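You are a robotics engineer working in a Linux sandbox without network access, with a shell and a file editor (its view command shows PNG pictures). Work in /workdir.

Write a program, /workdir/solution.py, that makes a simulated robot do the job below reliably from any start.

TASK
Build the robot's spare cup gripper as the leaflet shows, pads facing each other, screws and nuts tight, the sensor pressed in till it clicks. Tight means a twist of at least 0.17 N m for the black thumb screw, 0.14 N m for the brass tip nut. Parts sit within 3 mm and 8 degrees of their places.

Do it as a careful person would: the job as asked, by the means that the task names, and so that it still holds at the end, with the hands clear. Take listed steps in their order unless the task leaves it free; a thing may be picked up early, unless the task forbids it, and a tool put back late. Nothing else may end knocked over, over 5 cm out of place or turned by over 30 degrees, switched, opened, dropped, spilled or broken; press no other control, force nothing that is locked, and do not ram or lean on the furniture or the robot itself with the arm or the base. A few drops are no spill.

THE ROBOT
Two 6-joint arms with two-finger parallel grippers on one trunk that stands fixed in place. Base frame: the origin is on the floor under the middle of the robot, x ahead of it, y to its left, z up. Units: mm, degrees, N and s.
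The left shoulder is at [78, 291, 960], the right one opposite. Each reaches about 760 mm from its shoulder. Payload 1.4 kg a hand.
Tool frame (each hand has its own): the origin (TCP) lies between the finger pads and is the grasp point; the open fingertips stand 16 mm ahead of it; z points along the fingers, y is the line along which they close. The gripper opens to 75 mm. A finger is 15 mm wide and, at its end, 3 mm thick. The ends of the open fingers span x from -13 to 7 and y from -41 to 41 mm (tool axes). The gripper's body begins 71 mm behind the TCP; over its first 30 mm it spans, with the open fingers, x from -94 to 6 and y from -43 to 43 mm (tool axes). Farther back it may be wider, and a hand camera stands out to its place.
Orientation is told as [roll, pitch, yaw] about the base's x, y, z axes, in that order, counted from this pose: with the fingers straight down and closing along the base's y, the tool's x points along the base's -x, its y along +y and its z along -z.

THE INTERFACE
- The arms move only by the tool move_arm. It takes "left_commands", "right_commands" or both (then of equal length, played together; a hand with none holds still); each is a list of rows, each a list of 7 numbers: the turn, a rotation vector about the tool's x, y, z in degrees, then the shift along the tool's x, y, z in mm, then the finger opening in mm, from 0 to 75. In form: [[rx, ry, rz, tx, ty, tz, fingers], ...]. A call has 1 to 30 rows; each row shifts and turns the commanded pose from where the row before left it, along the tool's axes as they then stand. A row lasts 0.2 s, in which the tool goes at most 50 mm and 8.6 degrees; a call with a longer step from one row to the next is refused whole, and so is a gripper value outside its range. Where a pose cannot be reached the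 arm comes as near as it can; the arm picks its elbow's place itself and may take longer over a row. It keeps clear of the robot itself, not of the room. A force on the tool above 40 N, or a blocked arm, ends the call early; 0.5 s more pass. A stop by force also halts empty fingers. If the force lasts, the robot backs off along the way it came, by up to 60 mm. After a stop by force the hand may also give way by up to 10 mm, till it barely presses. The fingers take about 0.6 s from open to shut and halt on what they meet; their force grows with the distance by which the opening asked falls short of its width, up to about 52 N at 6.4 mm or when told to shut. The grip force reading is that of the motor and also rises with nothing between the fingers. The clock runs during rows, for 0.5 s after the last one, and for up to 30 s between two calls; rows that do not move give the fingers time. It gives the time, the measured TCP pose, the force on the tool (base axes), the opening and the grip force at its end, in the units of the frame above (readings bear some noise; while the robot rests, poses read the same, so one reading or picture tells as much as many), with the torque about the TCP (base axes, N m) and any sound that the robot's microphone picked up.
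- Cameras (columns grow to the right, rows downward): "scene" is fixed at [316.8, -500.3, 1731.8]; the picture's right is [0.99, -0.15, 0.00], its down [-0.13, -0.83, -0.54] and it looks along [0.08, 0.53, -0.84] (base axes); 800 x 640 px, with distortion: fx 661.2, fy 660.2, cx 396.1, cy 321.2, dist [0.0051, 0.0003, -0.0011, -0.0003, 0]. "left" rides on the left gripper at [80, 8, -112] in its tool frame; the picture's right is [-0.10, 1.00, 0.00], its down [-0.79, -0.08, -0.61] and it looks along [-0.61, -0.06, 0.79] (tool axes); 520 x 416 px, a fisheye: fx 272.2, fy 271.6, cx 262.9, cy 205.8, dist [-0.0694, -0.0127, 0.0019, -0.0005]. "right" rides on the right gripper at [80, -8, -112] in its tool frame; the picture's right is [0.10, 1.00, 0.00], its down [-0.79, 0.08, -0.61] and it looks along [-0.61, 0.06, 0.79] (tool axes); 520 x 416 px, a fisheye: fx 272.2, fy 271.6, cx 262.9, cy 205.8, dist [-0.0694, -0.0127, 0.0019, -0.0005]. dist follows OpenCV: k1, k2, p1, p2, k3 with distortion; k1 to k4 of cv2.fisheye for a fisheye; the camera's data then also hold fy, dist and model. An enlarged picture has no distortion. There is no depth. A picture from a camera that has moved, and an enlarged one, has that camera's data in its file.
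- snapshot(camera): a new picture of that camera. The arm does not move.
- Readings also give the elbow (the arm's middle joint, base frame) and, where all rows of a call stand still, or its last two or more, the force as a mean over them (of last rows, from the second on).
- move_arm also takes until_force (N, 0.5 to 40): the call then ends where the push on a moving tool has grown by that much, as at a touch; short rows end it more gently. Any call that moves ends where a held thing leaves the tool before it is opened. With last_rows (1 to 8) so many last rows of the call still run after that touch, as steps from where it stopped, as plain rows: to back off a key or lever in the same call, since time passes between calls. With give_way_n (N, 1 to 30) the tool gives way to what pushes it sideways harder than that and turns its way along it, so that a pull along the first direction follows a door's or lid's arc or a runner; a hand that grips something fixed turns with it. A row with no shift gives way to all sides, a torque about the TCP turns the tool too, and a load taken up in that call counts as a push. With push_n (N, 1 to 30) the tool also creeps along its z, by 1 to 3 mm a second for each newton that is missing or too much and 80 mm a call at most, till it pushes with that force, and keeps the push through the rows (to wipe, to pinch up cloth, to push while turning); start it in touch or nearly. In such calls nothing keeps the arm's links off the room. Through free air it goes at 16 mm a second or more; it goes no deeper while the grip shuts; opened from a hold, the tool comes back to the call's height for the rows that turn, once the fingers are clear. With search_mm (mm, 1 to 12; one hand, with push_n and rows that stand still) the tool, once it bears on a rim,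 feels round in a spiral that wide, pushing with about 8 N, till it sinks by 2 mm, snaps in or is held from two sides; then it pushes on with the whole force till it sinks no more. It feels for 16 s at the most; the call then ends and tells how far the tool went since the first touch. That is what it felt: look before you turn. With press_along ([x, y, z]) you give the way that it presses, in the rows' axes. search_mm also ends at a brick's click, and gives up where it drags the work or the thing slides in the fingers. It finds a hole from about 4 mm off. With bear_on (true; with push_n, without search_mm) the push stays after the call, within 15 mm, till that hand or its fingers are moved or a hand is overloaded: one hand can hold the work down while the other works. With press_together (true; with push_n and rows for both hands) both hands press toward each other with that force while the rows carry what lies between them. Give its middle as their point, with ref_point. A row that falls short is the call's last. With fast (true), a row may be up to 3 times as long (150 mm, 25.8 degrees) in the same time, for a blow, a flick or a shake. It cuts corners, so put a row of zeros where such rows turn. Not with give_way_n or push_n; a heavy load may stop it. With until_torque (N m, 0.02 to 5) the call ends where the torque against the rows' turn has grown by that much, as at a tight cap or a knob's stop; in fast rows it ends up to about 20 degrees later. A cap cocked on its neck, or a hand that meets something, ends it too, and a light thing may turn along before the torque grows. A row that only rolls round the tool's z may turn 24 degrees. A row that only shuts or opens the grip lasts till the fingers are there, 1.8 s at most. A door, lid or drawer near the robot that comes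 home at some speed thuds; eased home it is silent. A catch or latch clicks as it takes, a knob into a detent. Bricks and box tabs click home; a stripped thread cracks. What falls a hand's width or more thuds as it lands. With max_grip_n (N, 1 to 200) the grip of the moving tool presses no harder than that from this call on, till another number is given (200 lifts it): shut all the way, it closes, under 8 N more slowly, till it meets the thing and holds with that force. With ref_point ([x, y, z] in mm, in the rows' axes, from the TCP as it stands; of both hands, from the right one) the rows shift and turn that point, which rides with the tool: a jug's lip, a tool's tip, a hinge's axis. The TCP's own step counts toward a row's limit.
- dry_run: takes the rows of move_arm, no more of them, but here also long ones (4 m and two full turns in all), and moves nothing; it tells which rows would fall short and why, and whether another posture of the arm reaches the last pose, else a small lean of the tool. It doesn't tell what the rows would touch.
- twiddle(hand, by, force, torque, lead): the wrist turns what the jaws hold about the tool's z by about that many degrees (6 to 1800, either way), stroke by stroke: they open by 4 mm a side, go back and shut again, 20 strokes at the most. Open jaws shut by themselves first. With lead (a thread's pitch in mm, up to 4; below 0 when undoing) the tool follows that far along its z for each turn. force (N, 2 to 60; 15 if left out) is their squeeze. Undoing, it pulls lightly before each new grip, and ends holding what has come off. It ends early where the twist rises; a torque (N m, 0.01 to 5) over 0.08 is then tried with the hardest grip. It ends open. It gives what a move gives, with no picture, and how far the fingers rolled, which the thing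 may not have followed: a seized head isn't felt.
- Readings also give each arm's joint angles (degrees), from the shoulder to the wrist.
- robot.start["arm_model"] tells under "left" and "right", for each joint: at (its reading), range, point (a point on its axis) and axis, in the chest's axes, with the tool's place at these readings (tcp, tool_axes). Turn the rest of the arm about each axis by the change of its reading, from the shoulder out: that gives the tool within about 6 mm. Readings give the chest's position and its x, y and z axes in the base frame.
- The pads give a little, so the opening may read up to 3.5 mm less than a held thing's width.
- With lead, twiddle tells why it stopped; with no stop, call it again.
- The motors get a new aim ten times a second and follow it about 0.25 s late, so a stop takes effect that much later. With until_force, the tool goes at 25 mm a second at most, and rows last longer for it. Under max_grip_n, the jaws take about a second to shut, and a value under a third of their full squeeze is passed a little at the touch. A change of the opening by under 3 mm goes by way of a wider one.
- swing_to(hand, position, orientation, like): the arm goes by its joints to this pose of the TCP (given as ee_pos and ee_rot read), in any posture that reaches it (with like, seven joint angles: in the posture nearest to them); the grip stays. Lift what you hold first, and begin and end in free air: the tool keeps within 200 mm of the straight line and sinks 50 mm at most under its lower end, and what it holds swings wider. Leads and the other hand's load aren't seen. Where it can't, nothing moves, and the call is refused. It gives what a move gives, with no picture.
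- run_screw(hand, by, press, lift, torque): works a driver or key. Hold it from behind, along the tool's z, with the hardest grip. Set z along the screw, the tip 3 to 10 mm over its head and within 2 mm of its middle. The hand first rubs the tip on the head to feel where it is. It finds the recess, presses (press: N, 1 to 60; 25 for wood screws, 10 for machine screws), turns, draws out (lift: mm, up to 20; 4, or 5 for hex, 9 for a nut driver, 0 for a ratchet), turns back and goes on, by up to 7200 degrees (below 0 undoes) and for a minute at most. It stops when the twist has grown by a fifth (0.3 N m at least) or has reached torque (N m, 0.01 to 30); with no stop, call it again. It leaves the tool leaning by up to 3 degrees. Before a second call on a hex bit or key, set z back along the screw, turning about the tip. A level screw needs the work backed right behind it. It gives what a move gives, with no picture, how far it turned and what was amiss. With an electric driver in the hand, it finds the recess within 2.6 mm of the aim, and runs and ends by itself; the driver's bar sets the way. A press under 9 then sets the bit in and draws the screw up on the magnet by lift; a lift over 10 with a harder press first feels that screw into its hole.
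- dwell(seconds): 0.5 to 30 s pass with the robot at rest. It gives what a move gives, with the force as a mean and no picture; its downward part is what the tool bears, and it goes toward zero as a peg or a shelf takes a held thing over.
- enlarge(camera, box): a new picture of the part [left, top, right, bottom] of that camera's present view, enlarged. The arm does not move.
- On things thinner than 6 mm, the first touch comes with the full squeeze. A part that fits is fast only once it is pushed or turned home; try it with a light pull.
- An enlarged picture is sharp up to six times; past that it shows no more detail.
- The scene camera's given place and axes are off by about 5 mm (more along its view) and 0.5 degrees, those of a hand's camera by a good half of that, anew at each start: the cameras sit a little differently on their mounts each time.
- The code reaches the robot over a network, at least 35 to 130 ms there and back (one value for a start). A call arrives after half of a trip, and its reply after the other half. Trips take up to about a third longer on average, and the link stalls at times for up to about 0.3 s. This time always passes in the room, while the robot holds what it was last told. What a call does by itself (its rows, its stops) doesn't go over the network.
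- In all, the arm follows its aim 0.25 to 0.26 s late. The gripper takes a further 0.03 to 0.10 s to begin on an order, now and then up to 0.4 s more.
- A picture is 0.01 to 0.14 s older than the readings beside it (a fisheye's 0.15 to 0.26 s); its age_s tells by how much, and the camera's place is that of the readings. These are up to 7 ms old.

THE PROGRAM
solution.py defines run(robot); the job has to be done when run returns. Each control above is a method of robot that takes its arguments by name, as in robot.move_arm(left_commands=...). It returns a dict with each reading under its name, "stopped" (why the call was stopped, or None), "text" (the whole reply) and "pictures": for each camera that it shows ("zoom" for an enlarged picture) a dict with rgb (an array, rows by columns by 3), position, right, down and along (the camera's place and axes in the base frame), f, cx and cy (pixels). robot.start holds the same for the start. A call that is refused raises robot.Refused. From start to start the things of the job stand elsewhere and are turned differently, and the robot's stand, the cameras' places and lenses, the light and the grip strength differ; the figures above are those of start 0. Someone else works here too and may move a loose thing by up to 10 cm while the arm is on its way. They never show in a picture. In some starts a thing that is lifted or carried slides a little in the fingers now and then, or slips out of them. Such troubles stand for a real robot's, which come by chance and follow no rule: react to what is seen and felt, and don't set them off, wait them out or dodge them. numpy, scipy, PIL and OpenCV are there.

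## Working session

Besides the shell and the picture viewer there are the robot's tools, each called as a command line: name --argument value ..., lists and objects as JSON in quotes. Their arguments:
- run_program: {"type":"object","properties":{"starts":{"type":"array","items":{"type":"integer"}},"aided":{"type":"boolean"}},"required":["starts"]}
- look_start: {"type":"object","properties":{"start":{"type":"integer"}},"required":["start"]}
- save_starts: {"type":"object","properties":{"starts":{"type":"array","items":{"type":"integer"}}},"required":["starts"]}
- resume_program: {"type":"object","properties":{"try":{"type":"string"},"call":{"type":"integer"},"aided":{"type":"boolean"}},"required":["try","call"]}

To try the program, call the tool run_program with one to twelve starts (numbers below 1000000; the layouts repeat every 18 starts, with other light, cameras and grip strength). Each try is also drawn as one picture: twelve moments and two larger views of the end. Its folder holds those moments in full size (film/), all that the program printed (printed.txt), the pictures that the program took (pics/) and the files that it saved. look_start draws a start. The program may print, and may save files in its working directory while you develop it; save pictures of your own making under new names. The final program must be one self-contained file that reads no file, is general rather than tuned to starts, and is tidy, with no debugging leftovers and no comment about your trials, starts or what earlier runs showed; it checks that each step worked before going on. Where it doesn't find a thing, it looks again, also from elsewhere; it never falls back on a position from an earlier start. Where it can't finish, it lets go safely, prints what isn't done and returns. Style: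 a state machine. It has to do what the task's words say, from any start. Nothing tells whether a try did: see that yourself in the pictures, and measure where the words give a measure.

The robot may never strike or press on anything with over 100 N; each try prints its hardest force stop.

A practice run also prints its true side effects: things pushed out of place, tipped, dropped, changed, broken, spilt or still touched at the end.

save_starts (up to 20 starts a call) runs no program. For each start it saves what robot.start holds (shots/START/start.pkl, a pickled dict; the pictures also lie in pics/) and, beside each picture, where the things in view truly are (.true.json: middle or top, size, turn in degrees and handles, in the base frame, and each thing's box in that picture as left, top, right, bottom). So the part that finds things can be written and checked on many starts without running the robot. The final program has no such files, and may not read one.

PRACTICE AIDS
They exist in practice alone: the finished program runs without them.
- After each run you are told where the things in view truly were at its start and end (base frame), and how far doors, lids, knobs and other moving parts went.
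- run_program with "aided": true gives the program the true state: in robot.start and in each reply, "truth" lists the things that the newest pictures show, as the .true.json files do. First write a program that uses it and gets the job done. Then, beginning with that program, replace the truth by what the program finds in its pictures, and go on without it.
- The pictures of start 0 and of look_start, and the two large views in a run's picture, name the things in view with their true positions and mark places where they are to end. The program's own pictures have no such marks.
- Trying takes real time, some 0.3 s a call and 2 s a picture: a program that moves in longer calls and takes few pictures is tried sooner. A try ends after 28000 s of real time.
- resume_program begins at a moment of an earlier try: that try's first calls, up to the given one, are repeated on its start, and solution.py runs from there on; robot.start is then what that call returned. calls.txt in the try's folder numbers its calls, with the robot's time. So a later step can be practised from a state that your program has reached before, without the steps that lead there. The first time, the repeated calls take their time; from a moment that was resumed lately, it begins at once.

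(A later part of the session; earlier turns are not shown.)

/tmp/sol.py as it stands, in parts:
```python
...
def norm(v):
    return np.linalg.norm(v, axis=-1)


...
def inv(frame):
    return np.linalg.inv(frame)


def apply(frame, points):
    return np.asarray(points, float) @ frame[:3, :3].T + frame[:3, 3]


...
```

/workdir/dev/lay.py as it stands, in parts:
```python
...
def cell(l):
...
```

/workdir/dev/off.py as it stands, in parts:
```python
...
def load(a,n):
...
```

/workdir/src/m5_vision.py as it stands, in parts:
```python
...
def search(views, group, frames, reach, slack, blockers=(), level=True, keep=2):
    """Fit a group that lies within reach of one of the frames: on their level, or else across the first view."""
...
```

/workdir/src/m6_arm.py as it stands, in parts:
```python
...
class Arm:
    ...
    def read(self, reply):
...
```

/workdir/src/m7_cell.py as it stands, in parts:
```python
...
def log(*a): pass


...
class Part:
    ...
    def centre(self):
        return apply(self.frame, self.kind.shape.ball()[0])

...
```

run_program --starts '[192,193,194,195,196,197,198,199,200,201,202,203]'

```text
start 192: the program ran to its end; ended at 1917 s after 1133 calls; force stops 0; side effects: none; picture: runs/041_start192/film.png
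truly, at the start (base frame, mm): brass pinion middle [501.0, 431.0, 745.0], turned -17.0 degrees; blue cover middle [340.0, 327.0, 755.0], turned -93.0 degrees; jaw rack middle [509.0, 287.0, 786.0], turned -177.0 degrees; steel dowel middle [342.0, -111.0, 759.0], turned -85.0 degrees; white finger middle [495.0, -285.0, 768.0], turned -72.0 degrees; orange pad middle [564.0, -15.0, 762.0], turned 109.0 degrees; grey tip plate middle [635.0, -59.0, 744.0], turned -69.0 degrees; jaw rack middle [504.0, 546.0, 786.0], turned 176.0 degrees; steel dowel middle [346.0, -161.0, 759.0], turned -85.0 degrees; white finger middle [502.0, -422.0, 768.0], turned -85.0 degrees; orange pad middle [373.0, -407.0, 762.0], turned -42.0 degrees; grey tip plate middle [415.0, -36.0, 744.0], turned 171.0 degrees; cup sensor middle [384.0, 56.0, 750.0], turned 61.0 degrees; black thumb screw middle [486.0, -85.0, 758.0], turned 31.0 degrees; brass tip nut middle [652.0, -224.0, 747.0], turned 109.0 degrees; black thumb screw middle [553.0, -179.0, 758.0], turned -15.0 degrees
truly, at the end (base frame, mm): brass pinion middle [480.0, 100.0, 805.0], turned 0.0 degrees; blue cover middle [480.0, 100.0, 813.0], turned 90.0 degrees; jaw rack middle [485.0, 123.0, 846.0], turned 89.0 degrees; steel dowel middle [497.0, 186.0, 813.0], turned 166.0 degrees; white finger middle [480.0, 46.0, 846.0], turned -90.0 degrees; orange pad middle [481.0, 60.0, 850.0], turned -90.0 degrees; grey tip plate middle [480.0, 47.0, 878.0], turned -90.0 degrees; jaw rack middle [475.0, 78.0, 846.0], turned -90.0 degrees; steel dowel middle [463.0, 14.0, 813.0], turned -56.0 degrees; white finger middle [480.0, 155.0, 846.0], turned 89.0 degrees; orange pad middle [479.0, 140.0, 850.0], turned 89.0 degrees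; grey tip plate middle [480.0, 153.0, 878.0], turned 89.0 degrees; cup sensor middle [480.0, 100.0, 820.0], turned 158.0 degrees; black thumb screw middle [480.0, -2.0, 820.0], turned 7.0 degrees; brass tip nut middle [480.0, 158.0, 890.0], turned -97.0 degrees; black thumb screw middle [480.0, 202.0, 820.0], turned -52.0 degrees
The gripper is built.

start 193: the program ran to its end; ended at 2371 s after 1406 calls; force stops 0; side effects: none; picture: runs/041_start193/film.png
truly, at the start (base frame, mm): brass pinion middle [412.0, 237.0, 745.0], turned -169.0 degrees; blue cover middle [358.0, 389.0, 755.0], turned -84.0 degrees; jaw rack middle [508.0, 238.0, 786.0], turned -15.0 degrees; steel dowel middle [368.0, -111.0, 759.0], turned -91.0 degrees; white finger middle [555.0, -94.0, 768.0], turned 87.0 degrees; orange pad middle [586.0, -173.0, 762.0], turned -73.0 degrees; grey tip plate middle [619.0, 136.0, 744.0], turned 83.0 degrees; jaw rack middle [466.0, 370.0, 786.0], turned -4.0 degrees; steel dowel middle [368.0, -161.0, 759.0], turned -91.0 degrees; white finger middle [585.0, -42.0, 768.0], turned -146.0 degrees; orange pad middle [585.0, -320.0, 762.0], turned -114.0 degrees; grey tip plate middle [326.0, 211.0, 744.0], turned 42.0 degrees; cup sensor middle [307.0, -161.0, 750.0], turned 77.0 degrees; black thumb screw middle [596.0, -259.0, 758.0], turned 11.0 degrees; brass tip nut middle [465.0, -406.0, 747.0], turned 136.0 degrees; black thumb screw middle [351.0, 110.0, 758.0], turned -9.0 degrees
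truly, at the end (base frame, mm): brass pinion middle [480.0, 100.0, 805.0], turned -180.0 degrees; blue cover middle [480.0, 100.0, 813.0], turned 90.0 degrees; jaw rack middle [475.0, 78.0, 846.0], turned -90.0 degrees; white finger middle [480.0, 155.0, 846.0], turned 89.0 degrees; orange pad middle [480.0, 140.0, 850.0], turned 89.0 degrees; grey tip plate middle [479.0, 47.0, 878.0], turned -90.0 degrees; jaw rack middle [485.0, 123.0, 846.0], turned 89.0 degrees; steel dowel middle [463.0, 14.0, 813.0], turned -66.0 degrees; white finger middle [479.0, 46.0, 846.0], turned -90.0 degrees; orange pad middle [479.0, 61.0, 850.0], turned -90.0 degrees; grey tip plate middle [480.0, 154.0, 878.0], turned 89.0 degrees; cup sensor middle [480.0, 100.0, 820.0], turned 78.0 degrees; black thumb screw middle [480.0, -2.0, 820.0], turned -37.0 degrees; brass tip nut middle [480.0, 159.0, 890.0], turned 134.0 degrees; black thumb screw middle [480.0, 202.0, 820.0], turned 43.0 degrees; brass tip nut middle [480.0, 42.0, 890.0], turned -110.0 degrees
Setback: the pinion is not where it was seen
Setback: the left arm was stopped on its way: stopped in row 8 (left hand): the held thing left the tool; the commanded pose is now the measured one
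Setback: the finger slipped out of the jaws
Setback: no tip plate is in sight
Setback: the right arm was stopped on its way: stopped in row 15 (right hand): the held thing left the tool; the commanded pose is now the measured one
Setback: the tip nut lies otherwise than was thought
Setback: the tip nut lies otherwise than was thought
Setback: the tip nut lies otherwise than was thought
Setback: the tip nut lies otherwise than was thought
Setback: the tip nut lies otherwise than was thought
The gripper is built.

start 194: the program ran to its end; ended at 1653 s after 1013 calls; force stops 0; side effects: none; picture: runs/041_start194/film.png
truly, at the start (base frame, mm): brass pinion middle [375.0, 558.0, 745.0], turned 25.0 degrees; blue cover middle [40.0, 576.0, 755.0], turned -51.0 degrees; jaw rack middle [152.0, 675.0, 786.0], turned -91.0 degrees; steel dowel middle [326.0, 227.0, 759.0], turned -41.0 degrees; white finger middle [200.0, 363.0, 768.0], turned 106.0 degrees; orange pad middle [569.0, 255.0, 762.0], turned 23.0 degrees; grey tip plate middle [499.0, 416.0, 744.0], turned 36.0 degrees; jaw rack middle [345.0, 603.0, 786.0], turned 45.0 degrees; steel dowel middle [364.0, 194.0, 759.0], turned -41.0 degrees; white finger middle [495.0, 259.0, 768.0], turned -36.0 degrees; orange pad middle [598.0, 210.0, 762.0], turned -143.0 degrees; grey tip plate middle [263.0, 336.0, 744.0], turned 22.0 degrees; cup sensor middle [559.0, 404.0, 750.0], turned 53.0 degrees; black thumb screw middle [585.0, 320.0, 758.0], turned -54.0 degrees; brass tip nut middle [484.0, 361.0, 747.0], turned -48.0 degrees; black thumb screw middle [651.0, 338.0, 758.0], turned 101.0 degrees
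truly, at the end (base frame, mm): brass pinion middle [304.0, 446.0, 805.0], turned 46.0 degrees; blue cover middle [304.0, 446.0, 813.0], turned 135.0 degrees; jaw rack middle [317.0, 426.0, 846.0], turned -45.0 degrees; white finger middle [266.0, 484.0, 846.0], turned 134.0 degrees; orange pad middle [333.0, 418.0, 850.0], turned -45.0 degrees; grey tip plate middle [342.0, 408.0, 878.0], turned -45.0 degrees; jaw rack middle [292.0, 465.0, 846.0], turned 134.0 degrees; steel dowel middle [353.0, 373.0, 813.0], turned -79.0 degrees; white finger middle [343.0, 407.0, 846.0], turned -45.0 degrees; orange pad middle [275.0, 473.0, 850.0], turned 134.0 degrees; grey tip plate middle [266.0, 483.0, 878.0], turned 134.0 degrees; cup sensor middle [304.0, 446.0, 820.0], turned 88.0 degrees; black thumb screw middle [232.0, 518.0, 820.0], turned -56.0 degrees; brass tip nut middle [263.0, 486.0, 890.0], turned -40.0 degrees; black thumb screw middle [376.0, 373.0, 820.0], turned 99.0 degrees; brass tip nut middle [345.0, 405.0, 890.0], turned 13.0 degrees
Setback: the left arm was stopped on its way: stopped in row 14 (left hand): the held thing left the tool; the commanded pose is now the measured one
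The gripper is built.

start 195: the program ran to its end; ended at 1994 s after 1123 calls; force stops 0; side effects: none; picture: runs/041_start195/film.png
truly, at the start (base frame, mm): brass pinion middle [567.0, 134.0, 745.0], turned 22.0 degrees; blue cover middle [391.0, 436.0, 755.0], turned -109.0 degrees; jaw rack middle [547.0, 352.0, 786.0], turned 49.0 degrees; steel dowel middle [349.0, -12.0, 759.0], turned -80.0 degrees; white finger middle [466.0, -362.0, 768.0], turned 146.0 degrees; orange pad middle [616.0, 84.0, 762.0], turned 75.0 degrees; grey tip plate middle [571.0, -24.0, 744.0], turned 22.0 degrees; jaw rack middle [598.0, 503.0, 786.0], turned 154.0 degrees; steel dowel middle [358.0, -62.0, 759.0], turned -80.0 degrees; white finger middle [516.0, -99.0, 768.0], turned -148.0 degrees; orange pad middle [570.0, 34.0, 762.0], turned -165.0 degrees; grey tip plate middle [344.0, 155.0, 744.0], turned 39.0 degrees; cup sensor middle [375.0, 66.0, 750.0], turned -147.0 degrees; black thumb screw middle [317.0, 280.0, 758.0], turned -70.0 degrees; brass tip nut middle [491.0, -281.0, 747.0], turned -138.0 degrees; black thumb screw middle [368.0, 255.0, 758.0], turned 47.0 degrees
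truly, at the end (base frame, mm): blue cover middle [480.0, 150.0, 813.0], turned 90.0 degrees; jaw rack middle [475.0, 128.0, 846.0], turned -90.0 degrees; steel dowel middle [497.0, 236.0, 813.0], turned 61.0 degrees; white finger middle [480.0, 205.0, 846.0], turned 89.0 degrees; orange pad middle [479.0, 110.0, 850.0], turned -90.0 degrees; grey tip plate middle [480.0, 97.0, 878.0], turned -90.0 degrees; jaw rack middle [485.0, 172.0, 846.0], turned 89.0 degrees; steel dowel middle [463.0, 64.0, 813.0], turned -60.0 degrees; white finger middle [480.0, 96.0, 846.0], turned -90.0 degrees; orange pad middle [480.0, 190.0, 850.0], turned 89.0 degrees; grey tip plate middle [480.0, 203.0, 878.0], turned 89.0 degrees; cup sensor middle [480.0, 150.0, 820.0], turned 116.0 degrees; black thumb screw middle [480.0, 252.0, 820.0], turned -107.0 degrees; brass tip nut middle [480.0, 208.0, 890.0], turned -158.0 degrees; black thumb screw middle [480.0, 48.0, 820.0], turned -49.0 degrees; brass tip nut middle [480.0, 92.0, 890.0], turned 20.0 degrees
The gripper is built.

start 196: the program ran to its end; ended at 1654 s after 676 calls; force stops 0; side effects: gripper cover on the floor; picture: runs/041_start196/film.png
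truly, at the start (base frame, mm): brass pinion middle [550.0, 159.0, 745.0], turned 81.0 degrees; blue cover middle [673.0, 280.0, 755.0], turned -135.0 degrees; jaw rack middle [716.0, 185.0, 786.0], turned -139.0 degrees; steel dowel middle [332.0, -35.0, 759.0], turned -135.0 degrees; white finger middle [440.0, -328.0, 768.0], turned 143.0 degrees; orange pad middle [531.0, -251.0, 762.0], turned -151.0 degrees; grey tip plate middle [380.0, 87.0, 744.0], turned -20.0 degrees; jaw rack middle [730.0, -30.0, 786.0], turned -117.0 degrees; steel dowel middle [297.0, -71.0, 759.0], turned -135.0 degrees; white finger middle [445.0, -171.0, 768.0], turned -153.0 degrees; orange pad middle [477.0, 92.0, 762.0], turned -8.0 degrees; grey tip plate middle [401.0, -11.0, 744.0], turned 96.0 degrees; cup sensor middle [490.0, -111.0, 750.0], turned 174.0 degrees; black thumb screw middle [698.0, 90.0, 758.0], turned 161.0 degrees; brass tip nut middle [313.0, 27.0, 747.0], turned -9.0 degrees; black thumb screw middle [633.0, -99.0, 758.0], turned -111.0 degrees
truly, at the end (base frame, mm): brass pinion middle [551.0, 15.0, 805.0], turned 45.0 degrees; blue cover middle [108.0, 642.0, 3.0], turned -105.0 degrees; jaw rack middle [532.0, 2.0, 846.0], turned -135.0 degrees; steel dowel middle [624.0, 63.0, 813.0], turned -128.0 degrees; white finger middle [440.0, -328.0, 768.0], turned 143.0 degrees; orange pad middle [531.0, -251.0, 762.0], turned -151.0 degrees; grey tip plate middle [380.0, 87.0, 744.0], turned -20.0 degrees; jaw rack middle [557.0, 13.0, 846.0], turned 46.0 degrees; steel dowel middle [479.0, -35.0, 813.0], turned -39.0 degrees; white finger middle [445.0, -171.0, 768.0], turned -153.0 degrees; orange pad middle [447.0, 104.0, 747.0], turned 100.0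 degrees; grey tip plate middle [401.0, -11.0, 744.0], turned 96.0 degrees; cup sensor middle [490.0, -111.0, 750.0], turned 174.0 degrees; black thumb screw middle [757.0, 75.0, 749.0], turned 133.0 degrees; brass tip nut middle [313.0, 27.0, 747.0], turned -9.0 degrees; black thumb screw middle [633.0, -99.0, 758.0], turned -111.0 degrees
Setback: the jaw rack is not where it was seen
Setback: the right arm was stopped on its way: stopped in row 15 (right hand): the held thing left the tool; the commanded pose is now the measured one
Setback: the right arm was stopped on its way: stopped in row 14 (right hand): the held thing left the tool; the commanded pose is now the measured one
Setback: the cover slipped out of the jaws
Setback: no arm can bring the cover to its seat
Setback: no arm can bring the cover to its seat
Setback: no arm can bring the cover to its seat
Setback: no arm can bring the cover to its seat
Setback: the cover is not where it was seen
Setback: the left arm was stopped on its way: stopped in row 15 (left hand): the held thing left the tool; the commanded pose is now the measured one
Setback: no arm can bring the cover to its seat
Setback: no arm can bring the cover to its seat
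Setback: no arm can bring the cover to its seat
Not done: cover not in place, thumb screw not in place, thumb screw not in place, sensor not in place, finger not in place, finger not in place, pad not in place, pad not in place, tip plate not in place, tip plate not in place, tip nut not in place, tip nut not in place

start 197: the program ran to its end; ended at 2840 s after 1824 calls; force stops 0; side effects: gripper nut0 on the floor; picture: runs/041_start197/film.png
truly, at the start (base frame, mm): brass pinion middle [500.0, 291.0, 745.0], turned -54.0 degrees; blue cover middle [424.0, 412.0, 755.0], turned -92.0 degrees; jaw rack middle [359.0, 432.0, 786.0], turned -91.0 degrees; steel dowel middle [476.0, 13.0, 759.0], turned -93.0 degrees; white finger middle [385.0, 187.0, 768.0], turned -141.0 degrees; orange pad middle [578.0, -264.0, 762.0], turned -136.0 degrees; grey tip plate middle [357.0, 304.0, 744.0], turned 129.0 degrees; jaw rack middle [586.0, 310.0, 786.0], turned 158.0 degrees; steel dowel middle [473.0, -37.0, 759.0], turned -93.0 degrees; white finger middle [612.0, 111.0, 768.0], turned 32.0 degrees; orange pad middle [526.0, -263.0, 762.0], turned 69.0 degrees; grey tip plate middle [548.0, 384.0, 744.0], turned 65.0 degrees; cup sensor middle [390.0, -208.0, 750.0], turned 87.0 degrees; black thumb screw middle [623.0, 235.0, 758.0], turned -76.0 degrees; brass tip nut middle [638.0, -180.0, 747.0], turned 111.0 degrees; black thumb screw middle [641.0, -111.0, 758.0], turned 11.0 degrees
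truly, at the end (base frame, mm): brass pinion middle [530.0, 150.0, 805.0], turned 0.0 degrees; blue cover middle [530.0, 150.0, 813.0], turned 90.0 degrees; jaw rack middle [525.0, 133.0, 846.0], turned -91.0 degrees; white finger middle [530.0, 101.0, 846.0], turned -91.0 degrees; orange pad middle [531.0, 189.0, 850.0], turned 90.0 degrees; grey tip plate middle [530.0, 102.0, 878.0], turned -91.0 degrees; jaw rack middle [535.0, 172.0, 846.0], turned 90.0 degrees; steel dowel middle [513.0, 64.0, 813.0], turned -11.0 degrees; white finger middle [531.0, 204.0, 846.0], turned 90.0 degrees; orange pad middle [530.0, 115.0, 850.0], turned -91.0 degrees; grey tip plate middle [531.0, 202.0, 879.0], turned 90.0 degrees; cup sensor middle [530.0, 150.0, 820.0], turned 131.0 degrees; black thumb screw middle [530.0, 252.0, 820.0], turned 87.0 degrees; brass tip nut middle [149.0, 45.0, 7.0], turned 65.0 degrees; black thumb screw middle [530.0, 48.0, 820.0], turned -24.0 degrees; brass tip nut middle [530.0, 98.0, 890.0], turned 151.0 degrees
Setback: the thumb screw is not where it was seen
Setback: the right arm was stopped on its way: stopped in row 24 (right hand): the held thing left the tool; the commanded pose is now the measured one
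Setback: the tip nut is not where it was seen
Setback: no arm can bring the tip nut to its seat
Setback: no tip nut is in sight
Setback: no arm can bring the tip nut to its seat
Setback: the tip nut is not where it was seen
Setback: no tip nut is in sight
Setback: the tip nut is not where it was seen
Setback: the jaws did not close on the tip nut
Setback: no arm can bring the tip nut to its seat
Setback: no tip nut is in sight
Not done: tip nut not in place

start 198: the program ran to its end; ended at 2091 s after 1299 calls; force stops 0; side effects: none; picture: runs/041_start198/film.png
truly, at the start (base frame, mm): brass pinion middle [582.0, 383.0, 745.0], turned 159.0 degrees; blue cover middle [380.0, 412.0, 755.0], turned -108.0 degrees; jaw rack middle [506.0, 322.0, 786.0], turned -5.0 degrees; steel dowel middle [345.0, -47.0, 759.0], turned -90.0 degrees; white finger middle [602.0, -27.0, 768.0], turned -149.0 degrees; orange pad middle [590.0, -313.0, 762.0], turned 102.0 degrees; grey tip plate middle [343.0, 100.0, 744.0], turned -174.0 degrees; jaw rack middle [589.0, 526.0, 786.0], turned 101.0 degrees; steel dowel middle [344.0, -97.0, 759.0], turned -90.0 degrees; white finger middle [579.0, -192.0, 768.0], turned -102.0 degrees; orange pad middle [515.0, -313.0, 762.0], turned 151.0 degrees; grey tip plate middle [387.0, 27.0, 744.0], turned -143.0 degrees; cup sensor middle [587.0, 118.0, 750.0], turned -161.0 degrees; black thumb screw middle [589.0, 227.0, 758.0], turned 81.0 degrees; brass tip nut middle [573.0, -100.0, 747.0], turned -66.0 degrees; black thumb screw middle [472.0, -29.0, 758.0], turned 167.0 degrees
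truly, at the end (base frame, mm): brass pinion middle [480.0, 150.0, 805.0], turned -180.0 degrees; blue cover middle [480.0, 150.0, 813.0], turned 90.0 degrees; jaw rack middle [475.0, 128.0, 846.0], turned -90.0 degrees; white finger middle [480.0, 204.0, 846.0], turned 89.0 degrees; orange pad middle [480.0, 110.0, 850.0], turned -90.0 degrees; grey tip plate middle [480.0, 203.0, 878.0], turned 89.0 degrees; jaw rack middle [485.0, 172.0, 846.0], turned 89.0 degrees; steel dowel middle [463.0, 64.0, 813.0], turned 78.0 degrees; white finger middle [480.0, 96.0, 846.0], turned -90.0 degrees; orange pad middle [480.0, 189.0, 850.0], turned 89.0 degrees; grey tip plate middle [480.0, 97.0, 878.0], turned -91.0 degrees; cup sensor middle [480.0, 150.0, 820.0], turned -145.0 degrees; black thumb screw middle [480.0, 252.0, 820.0], turned 48.0 degrees; brass tip nut middle [480.0, 208.0, 890.0], turned 97.0 degrees; black thumb screw middle [480.0, 48.0, 820.0], turned 84.0 degrees; brass tip nut middle [480.0, 93.0, 890.0], turned 130.0 degrees
Setback: the tip nut is not where it was seen
The gripper is built.

start 199: the program ran to its end; ended at 1348 s after 720 calls; force stops 0; side effects: gripper rack1 on the floor; picture: runs/041_start199/film.png
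truly, at the start (base frame, mm): brass pinion middle [460.0, 443.0, 745.0], turned 81.0 degrees; blue cover middle [345.0, 411.0, 755.0], turned -93.0 degrees; jaw rack middle [593.0, 238.0, 786.0], turned -165.0 degrees; steel dowel middle [334.0, 27.0, 759.0], turned -90.0 degrees; white finger middle [453.0, 350.0, 768.0], turned 175.0 degrees; orange pad middle [505.0, -134.0, 762.0], turned 155.0 degrees; grey tip plate middle [505.0, 470.0, 744.0], turned -117.0 degrees; jaw rack middle [356.0, 181.0, 786.0], turned -178.0 degrees; steel dowel middle [334.0, -23.0, 759.0], turned -90.0 degrees; white finger middle [558.0, -218.0, 768.0], turned 82.0 degrees; orange pad middle [419.0, -228.0, 762.0], turned 96.0 degrees; grey tip plate middle [558.0, -45.0, 744.0], turned 155.0 degrees; cup sensor middle [462.0, -280.0, 750.0], turned -56.0 degrees; black thumb screw middle [491.0, -75.0, 758.0], turned -46.0 degrees; brass tip nut middle [470.0, 28.0, 747.0], turned 33.0 degrees; black thumb screw middle [355.0, 133.0, 758.0], turned -96.0 degrees
truly, at the end (base frame, mm): brass pinion middle [480.0, 200.0, 805.0], turned 90.0 degrees; blue cover middle [345.0, 411.0, 755.0], turned -93.0 degrees; jaw rack middle [484.0, 221.0, 846.0], turned 90.0 degrees; steel dowel middle [334.0, 27.0, 759.0], turned -90.0 degrees; white finger middle [453.0, 350.0, 768.0], turned 175.0 degrees; orange pad middle [505.0, -134.0, 762.0], turned 155.0 degrees; grey tip plate middle [505.0, 470.0, 744.0], turned -117.0 degrees; jaw rack middle [468.0, 322.0, 44.0], turned -7.0 degrees; steel dowel middle [334.0, -23.0, 759.0], turned -90.0 degrees; white finger middle [558.0, -218.0, 768.0], turned 82.0 degrees; orange pad middle [419.0, -228.0, 762.0], turned 96.0 degrees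; grey tip plate middle [558.0, -45.0, 744.0], turned 155.0 degrees; cup sensor middle [462.0, -280.0, 750.0], turned -56.0 degrees; black thumb screw middle [491.0, -75.0, 758.0], turned -46.0 degrees; brass tip nut middle [470.0, 28.0, 747.0], turned 33.0 degrees; black thumb screw middle [355.0, 133.0, 758.0], turned -96.0 degrees
Setback: the left arm was stopped on its way: stopped in row 10 (left hand): the held thing left the tool; the commanded pose is now the measured one
Setback: no jaw rack is in sight
Setback: no jaw rack is in sight
Setback: no jaw rack is in sight
Setback: no jaw rack is in sight
Setback: no jaw rack is in sight
Setback: no jaw rack is in sight
Setback: no jaw rack is in sight
Setback: no jaw rack is in sight
Setback: no jaw rack is in sight
Setback: no jaw rack is in sight
Not done: jaw rack not in place, dowel not in place, dowel not in place, cover not in place, thumb screw not in place, thumb screw not in place, sensor not in place, finger not in place, finger not in place, pad not in place, pad not in place, tip plate not in place, tip plate not in place, tip nut not in place, tip nut not in place

start 200: the program ran to its end; ended at 2298 s after 1373 calls; force stops 0; side effects: none; picture: runs/041_start200/film.png
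truly, at the start (base frame, mm): brass pinion middle [458.0, 36.0, 745.0], turned -81.0 degrees; blue cover middle [347.0, 199.0, 755.0], turned -93.0 degrees; jaw rack middle [450.0, 146.0, 786.0], turned -19.0 degrees; steel dowel middle [379.0, -346.0, 759.0], turned -89.0 degrees; white finger middle [538.0, -400.0, 768.0], turned 123.0 degrees; orange pad middle [590.0, -277.0, 762.0], turned -109.0 degrees; grey tip plate middle [562.0, 101.0, 744.0], turned 94.0 degrees; jaw rack middle [653.0, 196.0, 786.0], turned 165.0 degrees; steel dowel middle [380.0, -396.0, 759.0], turned -89.0 degrees; white finger middle [391.0, -224.0, 768.0], turned 179.0 degrees; orange pad middle [617.0, -217.0, 762.0], turned -60.0 degrees; grey tip plate middle [382.0, 38.0, 744.0], turned 142.0 degrees; cup sensor middle [530.0, -305.0, 750.0], turned 153.0 degrees; black thumb screw middle [517.0, -415.0, 758.0], turned -157.0 degrees; brass tip nut middle [525.0, -464.0, 747.0], turned 2.0 degrees; black thumb screw middle [571.0, -96.0, 758.0], turned 166.0 degrees
truly, at the end (base frame, mm): brass pinion middle [480.0, -100.0, 805.0], turned 1.0 degrees; blue cover middle [480.0, -101.0, 813.0], turned -90.0 degrees; jaw rack middle [485.0, -78.0, 846.0], turned 89.0 degrees; steel dowel middle [463.0, -186.0, 813.0], turned -155.0 degrees; white finger middle [480.0, -46.0, 846.0], turned 90.0 degrees; orange pad middle [480.0, -141.0, 850.0], turned -91.0 degrees; grey tip plate middle [480.0, -47.0, 878.0], turned 89.0 degrees; jaw rack middle [475.0, -123.0, 846.0], turned -91.0 degrees; steel dowel middle [497.0, -14.0, 813.0], turned 44.0 degrees; white finger middle [480.0, -156.0, 846.0], turned -91.0 degrees; orange pad middle [480.0, -60.0, 850.0], turned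 90.0 degrees; grey tip plate middle [480.0, -154.0, 878.0], turned -90.0 degrees; cup sensor middle [480.0, -101.0, 820.0], turned -177.0 degrees; black thumb screw middle [480.0, 2.0, 820.0], turned 126.0 degrees; brass tip nut middle [480.0, -159.0, 890.0], turned 18.0 degrees; black thumb screw middle [480.0, -202.0, 820.0], turned 111.0 degrees
Setback: the pinion is not where it was seen
Setback: the pad slipped out of the jaws
The gripper is built.

start 201: the program ran to its end; ended at 2315 s after 1464 calls; force stops 0; side effects: none; picture: runs/041_start201/film.png
truly, at the start (base frame, mm): brass pinion middle [587.0, -91.0, 745.0], turned -14.0 degrees; blue cover middle [681.0, 322.0, 755.0], turned -143.0 degrees; jaw rack middle [732.0, 49.0, 786.0], turned 117.0 degrees; steel dowel middle [305.0, -37.0, 759.0], turned -132.0 degrees; white finger middle [671.0, 158.0, 768.0], turned 168.0 degrees; orange pad middle [350.0, 39.0, 762.0], turned 167.0 degrees; grey tip plate middle [406.0, 23.0, 744.0], turned -180.0 degrees; jaw rack middle [575.0, 194.0, 786.0], turned 148.0 degrees; steel dowel middle [271.0, -74.0, 759.0], turned -132.0 degrees; white finger middle [421.0, -236.0, 768.0], turned -67.0 degrees; orange pad middle [436.0, -103.0, 762.0], turned -38.0 degrees; grey tip plate middle [537.0, -122.0, 744.0], turned -13.0 degrees; cup sensor middle [402.0, -153.0, 750.0], turned -36.0 degrees; black thumb screw middle [495.0, 125.0, 758.0], turned -146.0 degrees; brass tip nut middle [433.0, -315.0, 747.0], turned -44.0 degrees; black thumb screw middle [466.0, -145.0, 758.0], turned 87.0 degrees
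truly, at the end (base frame, mm): blue cover middle [551.0, 14.0, 813.0], turned 45.0 degrees; jaw rack middle [532.0, 2.0, 846.0], turned -135.0 degrees; steel dowel middle [479.0, -34.0, 813.0], turned -169.0 degrees; white finger middle [591.0, 53.0, 846.0], turned 44.0 degrees; orange pad middle [522.0, -14.0, 850.0], turned -136.0 degrees; grey tip plate middle [513.0, -23.0, 878.0], turned -135.0 degrees; jaw rack middle [571.0, 27.0, 846.0], turned 44.0 degrees; steel dowel middle [624.0, 63.0, 813.0], turned -101.0 degrees; white finger middle [512.0, -24.0, 846.0], turned -136.0 degrees; orange pad middle [580.0, 42.0, 850.0], turned 44.0 degrees; grey tip plate middle [590.0, 52.0, 878.0], turned 44.0 degrees; cup sensor middle [551.0, 14.0, 820.0], turned -17.0 degrees; black thumb screw middle [624.0, 87.0, 820.0], turned 161.0 degrees; brass tip nut middle [510.0, -27.0, 890.0], turned -34.0 degrees; black thumb screw middle [479.0, -58.0, 820.0], turned 70.0 degrees; brass tip nut middle [593.0, 56.0, 890.0], turned 36.0 degrees
Setback: the cover does not go home
Setback: the jaws lost the tip nut
The gripper is built.

start 202: the program ran to its end; ended at 2499 s after 1324 calls; force stops 0; side effects: none; picture: runs/041_start202/film.png
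truly, at the start (base frame, mm): brass pinion middle [591.0, 427.0, 745.0], turned 164.0 degrees; blue cover middle [457.0, 537.0, 755.0], turned -99.0 degrees; jaw rack middle [593.0, 512.0, 786.0], turned -103.0 degrees; steel dowel middle [380.0, 3.0, 759.0], turned -90.0 degrees; white finger middle [357.0, 289.0, 768.0], turned -136.0 degrees; orange pad middle [396.0, -288.0, 762.0], turned 46.0 degrees; grey tip plate middle [449.0, 344.0, 744.0], turned 113.0 degrees; jaw rack middle [559.0, 321.0, 786.0], turned -42.0 degrees; steel dowel middle [380.0, -47.0, 759.0], turned -90.0 degrees; white finger middle [337.0, 152.0, 768.0], turned 38.0 degrees; orange pad middle [595.0, 53.0, 762.0], turned -14.0 degrees; grey tip plate middle [574.0, -33.0, 744.0], turned -64.0 degrees; cup sensor middle [559.0, -171.0, 750.0], turned -90.0 degrees; black thumb screw middle [400.0, 128.0, 758.0], turned 144.0 degrees; brass tip nut middle [557.0, -303.0, 747.0], turned -154.0 degrees; black thumb screw middle [670.0, -134.0, 758.0], turned -169.0 degrees
truly, at the end (base frame, mm): blue cover middle [480.0, 200.0, 813.0], turned 90.0 degrees; jaw rack middle [485.0, 221.0, 846.0], turned 90.0 degrees; steel dowel middle [463.0, 114.0, 813.0], turned -143.0 degrees; white finger middle [480.0, 144.0, 846.0], turned -91.0 degrees; orange pad middle [481.0, 239.0, 850.0], turned 90.0 degrees; grey tip plate middle [481.0, 252.0, 878.0], turned 90.0 degrees; jaw rack middle [475.0, 176.0, 846.0], turned -91.0 degrees; steel dowel middle [497.0, 286.0, 813.0], turned -74.0 degrees; white finger middle [481.0, 253.0, 846.0], turned 90.0 degrees; orange pad middle [480.0, 159.0, 850.0], turned -91.0 degrees; grey tip plate middle [480.0, 146.0, 878.0], turned -91.0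 degrees; cup sensor middle [480.0, 200.0, 820.0], turned -64.0 degrees; black thumb screw middle [480.0, 302.0, 820.0], turned 178.0 degrees; brass tip nut middle [480.0, 141.0, 890.0], turned -140.0 degrees; black thumb screw middle [480.0, 98.0, 820.0], turned -166.0 degrees; brass tip nut middle [480.0, 256.0, 890.0], turned -104.0 degrees
Setback: the pinion slipped out of the jaws
Setback: the pinion lies otherwise than was thought
Setback: the pinion is not where it was seen
Setback: the pinion is not where it was seen
Setback: the pinion is not where it was seen
Setback: no arm can bring the pinion to its seat
Setback: no arm can bring the pinion to its seat
Setback: the left arm was stopped on its way: stopped in row 11 (left hand): the held thing left the tool; the commanded pose is now the measured one
Setback: no arm can bring the dowel to its seat
Setback: no arm can bring the dowel to its seat
Setback: the sensor slipped out of the jaws
The gripper is built.

start 203: the program ran to its end; ended at 2022 s after 1195 calls; force stops 0; side effects: none; picture: runs/041_start203/film.png
truly, at the start (base frame, mm): brass pinion middle [450.0, 341.0, 745.0], turned 179.0 degrees; blue cover middle [365.0, 403.0, 755.0], turned -91.0 degrees; jaw rack middle [619.0, 160.0, 786.0], turned -174.0 degrees; steel dowel middle [360.0, -90.0, 759.0], turned -90.0 degrees; white finger middle [455.0, -352.0, 768.0], turned 17.0 degrees; orange pad middle [323.0, -397.0, 762.0], turned 121.0 degrees; grey tip plate middle [329.0, 17.0, 744.0], turned -131.0 degrees; jaw rack middle [573.0, 280.0, 786.0], turned 97.0 degrees; steel dowel middle [360.0, -140.0, 759.0], turned -90.0 degrees; white finger middle [611.0, -230.0, 768.0], turned -18.0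 degrees; orange pad middle [569.0, -76.0, 762.0], turned 166.0 degrees; grey tip plate middle [431.0, -30.0, 744.0], turned 145.0 degrees; cup sensor middle [560.0, -199.0, 750.0], turned -134.0 degrees; black thumb screw middle [490.0, -156.0, 758.0], turned -19.0 degrees; brass tip nut middle [642.0, -285.0, 747.0], turned 64.0 degrees; black thumb screw middle [356.0, 110.0, 758.0], turned 85.0 degrees
truly, at the end (base frame, mm): brass pinion middle [480.0, 100.0, 805.0], turned -180.0 degrees; blue cover middle [480.0, 100.0, 813.0], turned 90.0 degrees; jaw rack middle [475.0, 78.0, 846.0], turned -90.0 degrees; white finger middle [480.0, 155.0, 846.0], turned 89.0 degrees; orange pad middle [480.0, 61.0, 850.0], turned -90.0 degrees; grey tip plate middle [480.0, 154.0, 878.0], turned 89.0 degrees; jaw rack middle [485.0, 123.0, 846.0], turned 89.0 degrees; steel dowel middle [463.0, 14.0, 813.0], turned -60.0 degrees; white finger middle [480.0, 46.0, 846.0], turned -90.0 degrees; orange pad middle [480.0, 141.0, 850.0], turned 89.0 degrees; grey tip plate middle [479.0, 48.0, 878.0], turned -90.0 degrees; cup sensor middle [480.0, 100.0, 820.0], turned -117.0 degrees; black thumb screw middle [480.0, -2.0, 820.0], turned -39.0 degrees; brass tip nut middle [480.0, 158.0, 890.0], turned 76.0 degrees; black thumb screw middle [480.0, 202.0, 820.0], turned 60.0 degrees; brass tip nut middle [480.0, 43.0, 890.0], turned -57.0 degrees
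Setback: the tip plate is not where it was seen
The gripper is built.
```

```bash
cd /workdir; for r in 038 040 041; do for d in runs/${r}_*; do echo -n "$(tail -1 $d/calls.txt | cut -d' ' -f1,2), "; done; echo; done; tail -qn1 runs/038_*/printed.txt | head -5; python - <<'EOF'
import numpy as np, scipy
np.show_config(mode='dicts')['Build Dependencies']['blas']
print(np.show_config(mode='dicts')['Build Dependencies']['blas'])
try:
    import threadpoolctl; print('tpc')
except Exception as e: print(e)
EOF
nproc; ls -la --time-style=full-iso runs/041_start19[269]/ runs/041_start192/pics | head -40; cat runs/041_start199/printed.txt | head
```

```text
1166 1912.8, 552 908.9, 1265 1872.0, 1626 2380.3, 1220 1912.3, 1120 1698.8, 1340 1977.5, 1223 1854.4, 1160 1774.3, 1112 1656.0, 1271 1951.6, 583 753.4, 
949 1385.0, 557 1021.3, 1329 1897.7, 1257 1893.0, 1217 1947.2, 1025 1362.0, 1270 1692.6, 494 661.1, 1405 1973.7, 435 554.5, 1327 1925.9, 1099 1760.0, 
1133 1916.8, 1406 2371.4, 1013 1653.3, 1123 1994.0, 676 1654.5, 1824 2840.4, 1299 2090.9, 720 1348.1, 1373 2298.2, 1464 2314.6, 1324 2499.1, 1195 2021.8, 
seated 17 real 2041 cpu 189
seated 5 real 998 cpu 91
seated 17 real 2051 cpu 190
seated 17 real 2700 cpu 235
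seated 12 real 1844 cpu 164
No module named 'threadpoolctl'
2
runs/041_start192/:
total 1408
drwxr-xr-x   4 agent agent    4096 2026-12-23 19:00:31.808196843 +0000 .
drwxr-xr-x 122 agent agent    4096 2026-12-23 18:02:42.124352663 +0000 ..
-rw-r--r--   1 agent agent   23923 1970-01-01 00:00:00.000000000 +0000 calls.txt
drwxr-xr-x   2 agent agent    4096 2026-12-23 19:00:25.508197126 +0000 film
-rw-r--r--   1 agent agent 1223826 1970-01-01 00:00:00.000000000 +0000 film.png
drwxr-xr-x   2 agent agent   28672 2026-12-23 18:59:05.661992538 +0000 pics
-rw-r--r--   1 agent agent      22 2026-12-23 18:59:10.272200505 +0000 printed.txt
-rw-r--r--   1 agent agent  140013 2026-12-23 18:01:54.237314427 +0000 solution.py

runs/041_start192/pics:
total 199500
drwxr-xr-x 2 agent agent  28672 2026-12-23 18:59:05.661992538 +0000 .
drwxr-xr-x 4 agent agent   4096 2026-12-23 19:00:31.808196843 +0000 ..
-rw-r--r-- 1 agent agent    274 1970-01-01 00:00:00.000000000 +0000 000_left.json
-rw-r--r-- 1 agent agent 327905 1970-01-01 00:00:00.000000000 +0000 000_left.png
-rw-r--r-- 1 agent agent    274 1970-01-01 00:00:00.000000000 +0000 000_right.json
-rw-r--r-- 1 agent agent 262307 1970-01-01 00:00:00.000000000 +0000 000_right.png
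-rw-r--r-- 1 agent agent    276 1970-01-01 00:00:00.000000000 +0000 000_scene.json
-rw-r--r-- 1 agent agent 807789 1970-01-01 00:00:00.000000000 +0000 000_scene.png
-rw-r--r-- 1 agent agent    197 1970-01-01 00:00:00.000000000 +0000 004_zoom.json
-rw-r--r-- 1 agent agent 841931 1970-01-01 00:00:00.000000000 +0000 004_zoom.png
-rw-r--r-- 1 agent agent    198 1970-01-01 00:00:00.000000000 +0000 005_zoom.json
-rw-r--r-- 1 agent agent 757587 1970-01-01 00:00:00.000000000 +0000 005_zoom.png
-rw-r--r-- 1 agent agent    197 1970-01-01 00:00:00.000000000 +0000 009_zoom.json
-rw-r--r-- 1 agent agent 840565 1970-01-01 00:00:00.000000000 +0000 009_zoom.png
-rw-r--r-- 1 agent agent    197 1970-01-01 00:00:00.000000000 +0000 010_zoom.json
-rw-r--r-- 1 agent agent 843553 1970-01-01 00:00:00.000000000 +0000 010_zoom.png
-rw-r--r-- 1 agent agent    199 1970-01-01 00:00:00.000000000 +0000 011_zoom.json
-rw-r--r-- 1 agent agent 759437 1970-01-01 00:00:00.000000000 +0000 011_zoom.png
-rw-r--r-- 1 agent agent    198 1970-01-01 00:00:00.000000000 +0000 012_zoom.json
-rw-r--r-- 1 agent agent 749134 1970-01-01 00:00:00.000000000 +0000 012_zoom.png
-rw-r--r-- 1 agent agent    200 1970-01-01 00:00:00.000000000 +0000 013_zoom.json
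-rw-r--r-- 1 agent agent 717187 1970-01-01 00:00:00.000000000 +0000 013_zoom.png
-rw-r--r-- 1 agent agent    200 1970-01-01 00:00:00.000000000 +0000 014_zoom.json
-rw-r--r-- 1 agent agent 730527 1970-01-01 00:00:00.000000000 +0000 014_zoom.png
-rw-r--r-- 1 agent agent    198 1970-01-01 00:00:00.000000000 +0000 015_zoom.json
-rw-r--r-- 1 agent agent 738131 1970-01-01 00:00:00.000000000 +0000 015_zoom.png
-rw-r--r-- 1 agent agent    199 1970-01-01 00:00:00.000000000 +0000 017_zoom.json
Setback: the left arm was stopped on its way: stopped in row 10 (left hand): the held thing left the tool; the commanded pose is now the measured one
Setback: no jaw rack is in sight
Setback: no jaw rack is in sight
Setback: no jaw rack is in sight
Setback: no jaw rack is in sight
Setback: no jaw rack is in sight
Setback: no jaw rack is in sight
Setback: no jaw rack is in sight
Setback: no jaw rack is in sight
Setback: no jaw rack is in sight
```

View /workdir/runs/041_start199/film.png

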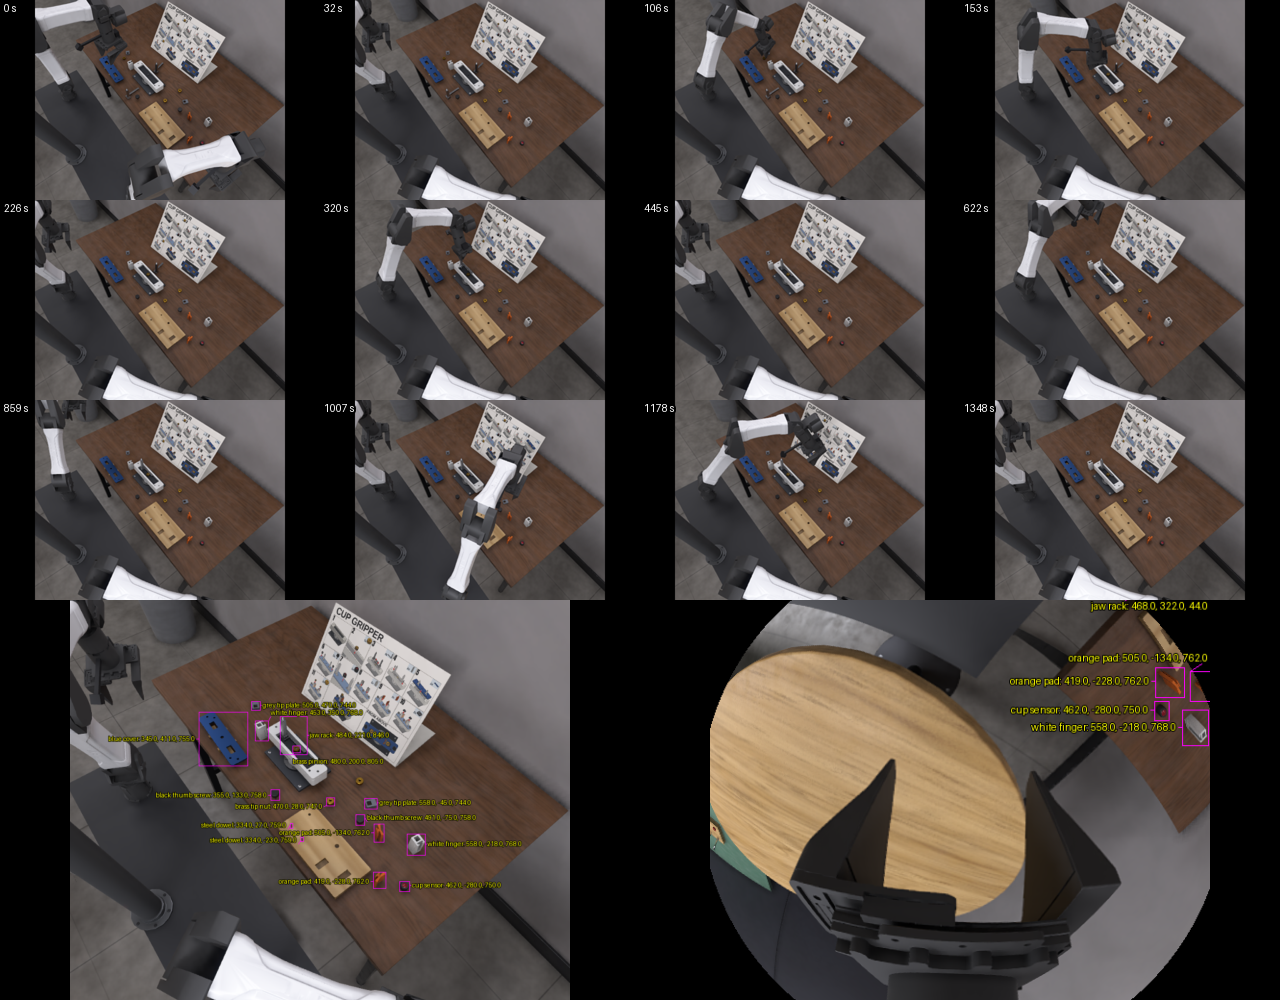

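View /workdir/runs/041_start196/film.png

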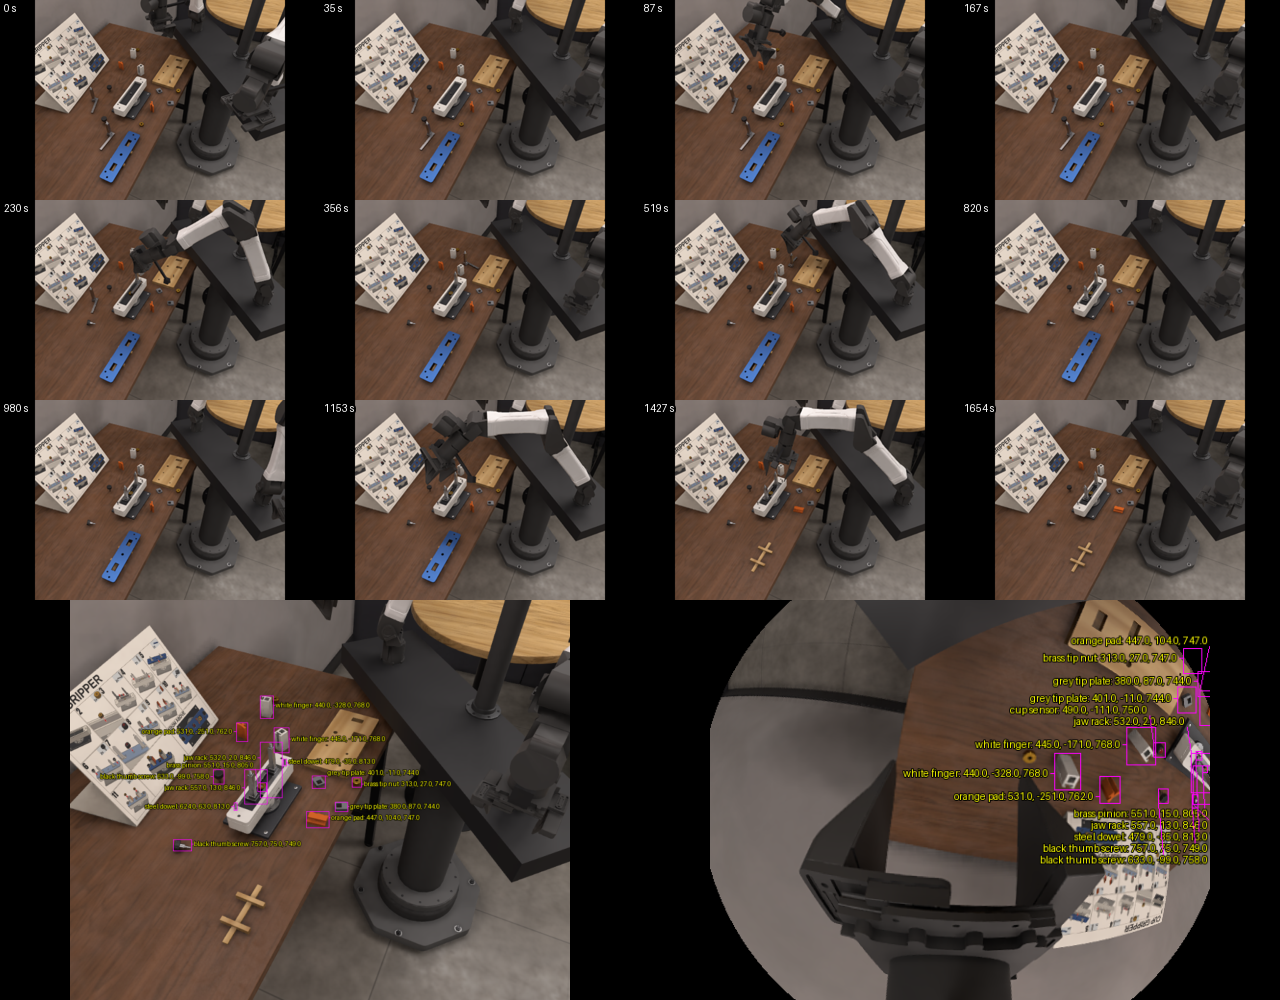

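```bash
cd /workdir/dev; export OMP_NUM_THREADS=1; cat > d_drop.py <<'EOF'
from off import *
import re,ast
rows=[]
for d in sorted(glob.glob('/workdir/runs/039_*')+glob.glob('/workdir/runs/040_*')):
    L=open(d+'/log.txt').read().split('\n'); a=d[-12:-9]+'s'+d[-3:]; H=None
    for i,l in enumerate(L):
        if 'NOTE DROP' in l and 'TRUTH' in L[i+1]:
            if H is None: H=load(a,int(l.split()[0]))[0].cell.housing
            k=l.split('DROP')[1].split()[0]; p=np.array(re.search(r'\[(.*)\]',l)[1].split(),float)
            T=ast.literal_eval(L[i+1].split('TRUTH')[1].strip()); P=[m.apply(m.inv(H),t['middle']) for t in T]
            c=load(a,int(l.split()[0]))[0].cell; others=[m.apply(m.inv(H),q.centre()) for q in c.parts if q.kind.name.endswith(k)]
            P=[q for q in P if min(m.norm(q-o) for o in others)>5]
            if P: q=min(P,key=lambda q:m.norm(q-p)); rows.append((int(p[2]+70),k,a,p[:2].astype(int),int(m.norm((q-p)[:2])),int(q[2]+70)))
            else: rows.append((int(p[2]+70),k,a,p[:2].astype(int),'?',''))
for r in sorted(rows,key=lambda r:r[0]): print(*r)
EOF
python d_drop.py; cat d_slip.py
```

```text
import glob,re,sys
for d in sorted(glob.glob('/workdir/runs/*/log.txt')):
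    if d.split('/')[3][:3]<(sys.argv[1] if sys.argv[1:] else '0'): continue
    t0=None; st=''; n=0
    for l in open(d):
        w=l.split()
        if len(w)<4 or not w[0].isdigit(): continue
        if w[2]=='STATE': st=' '.join(w[3:-4])
        if 'set_jaws<close' in l or 'set_jaws<pick' in l: t0=float(w[1]); n+=1
        if ('left the tool' in l and w[2] in 'lr') or (w[2]=='SETBACK' and 'slipped' in l):
            print(d.split('/')[3],w[0],w[1],'grasp',n,'after %.1f s'%(float(w[1])-t0) if t0 else '',st,w[3],w[4],re.search(r'\[.*?\]|$',l)[0],re.search(r'row \d+|$',l)[0])Traceback (most recent call last):
  File "/workdir/dev/d_drop.py", line 10, in <module>
    T=ast.literal_eval(L[i+1].split('TRUTH')[1].strip()); P=[m.apply(m.inv(H),t['middle']) for t in T]
                                                                              ~^^^^^^^^^^
KeyError: 'middle'
```

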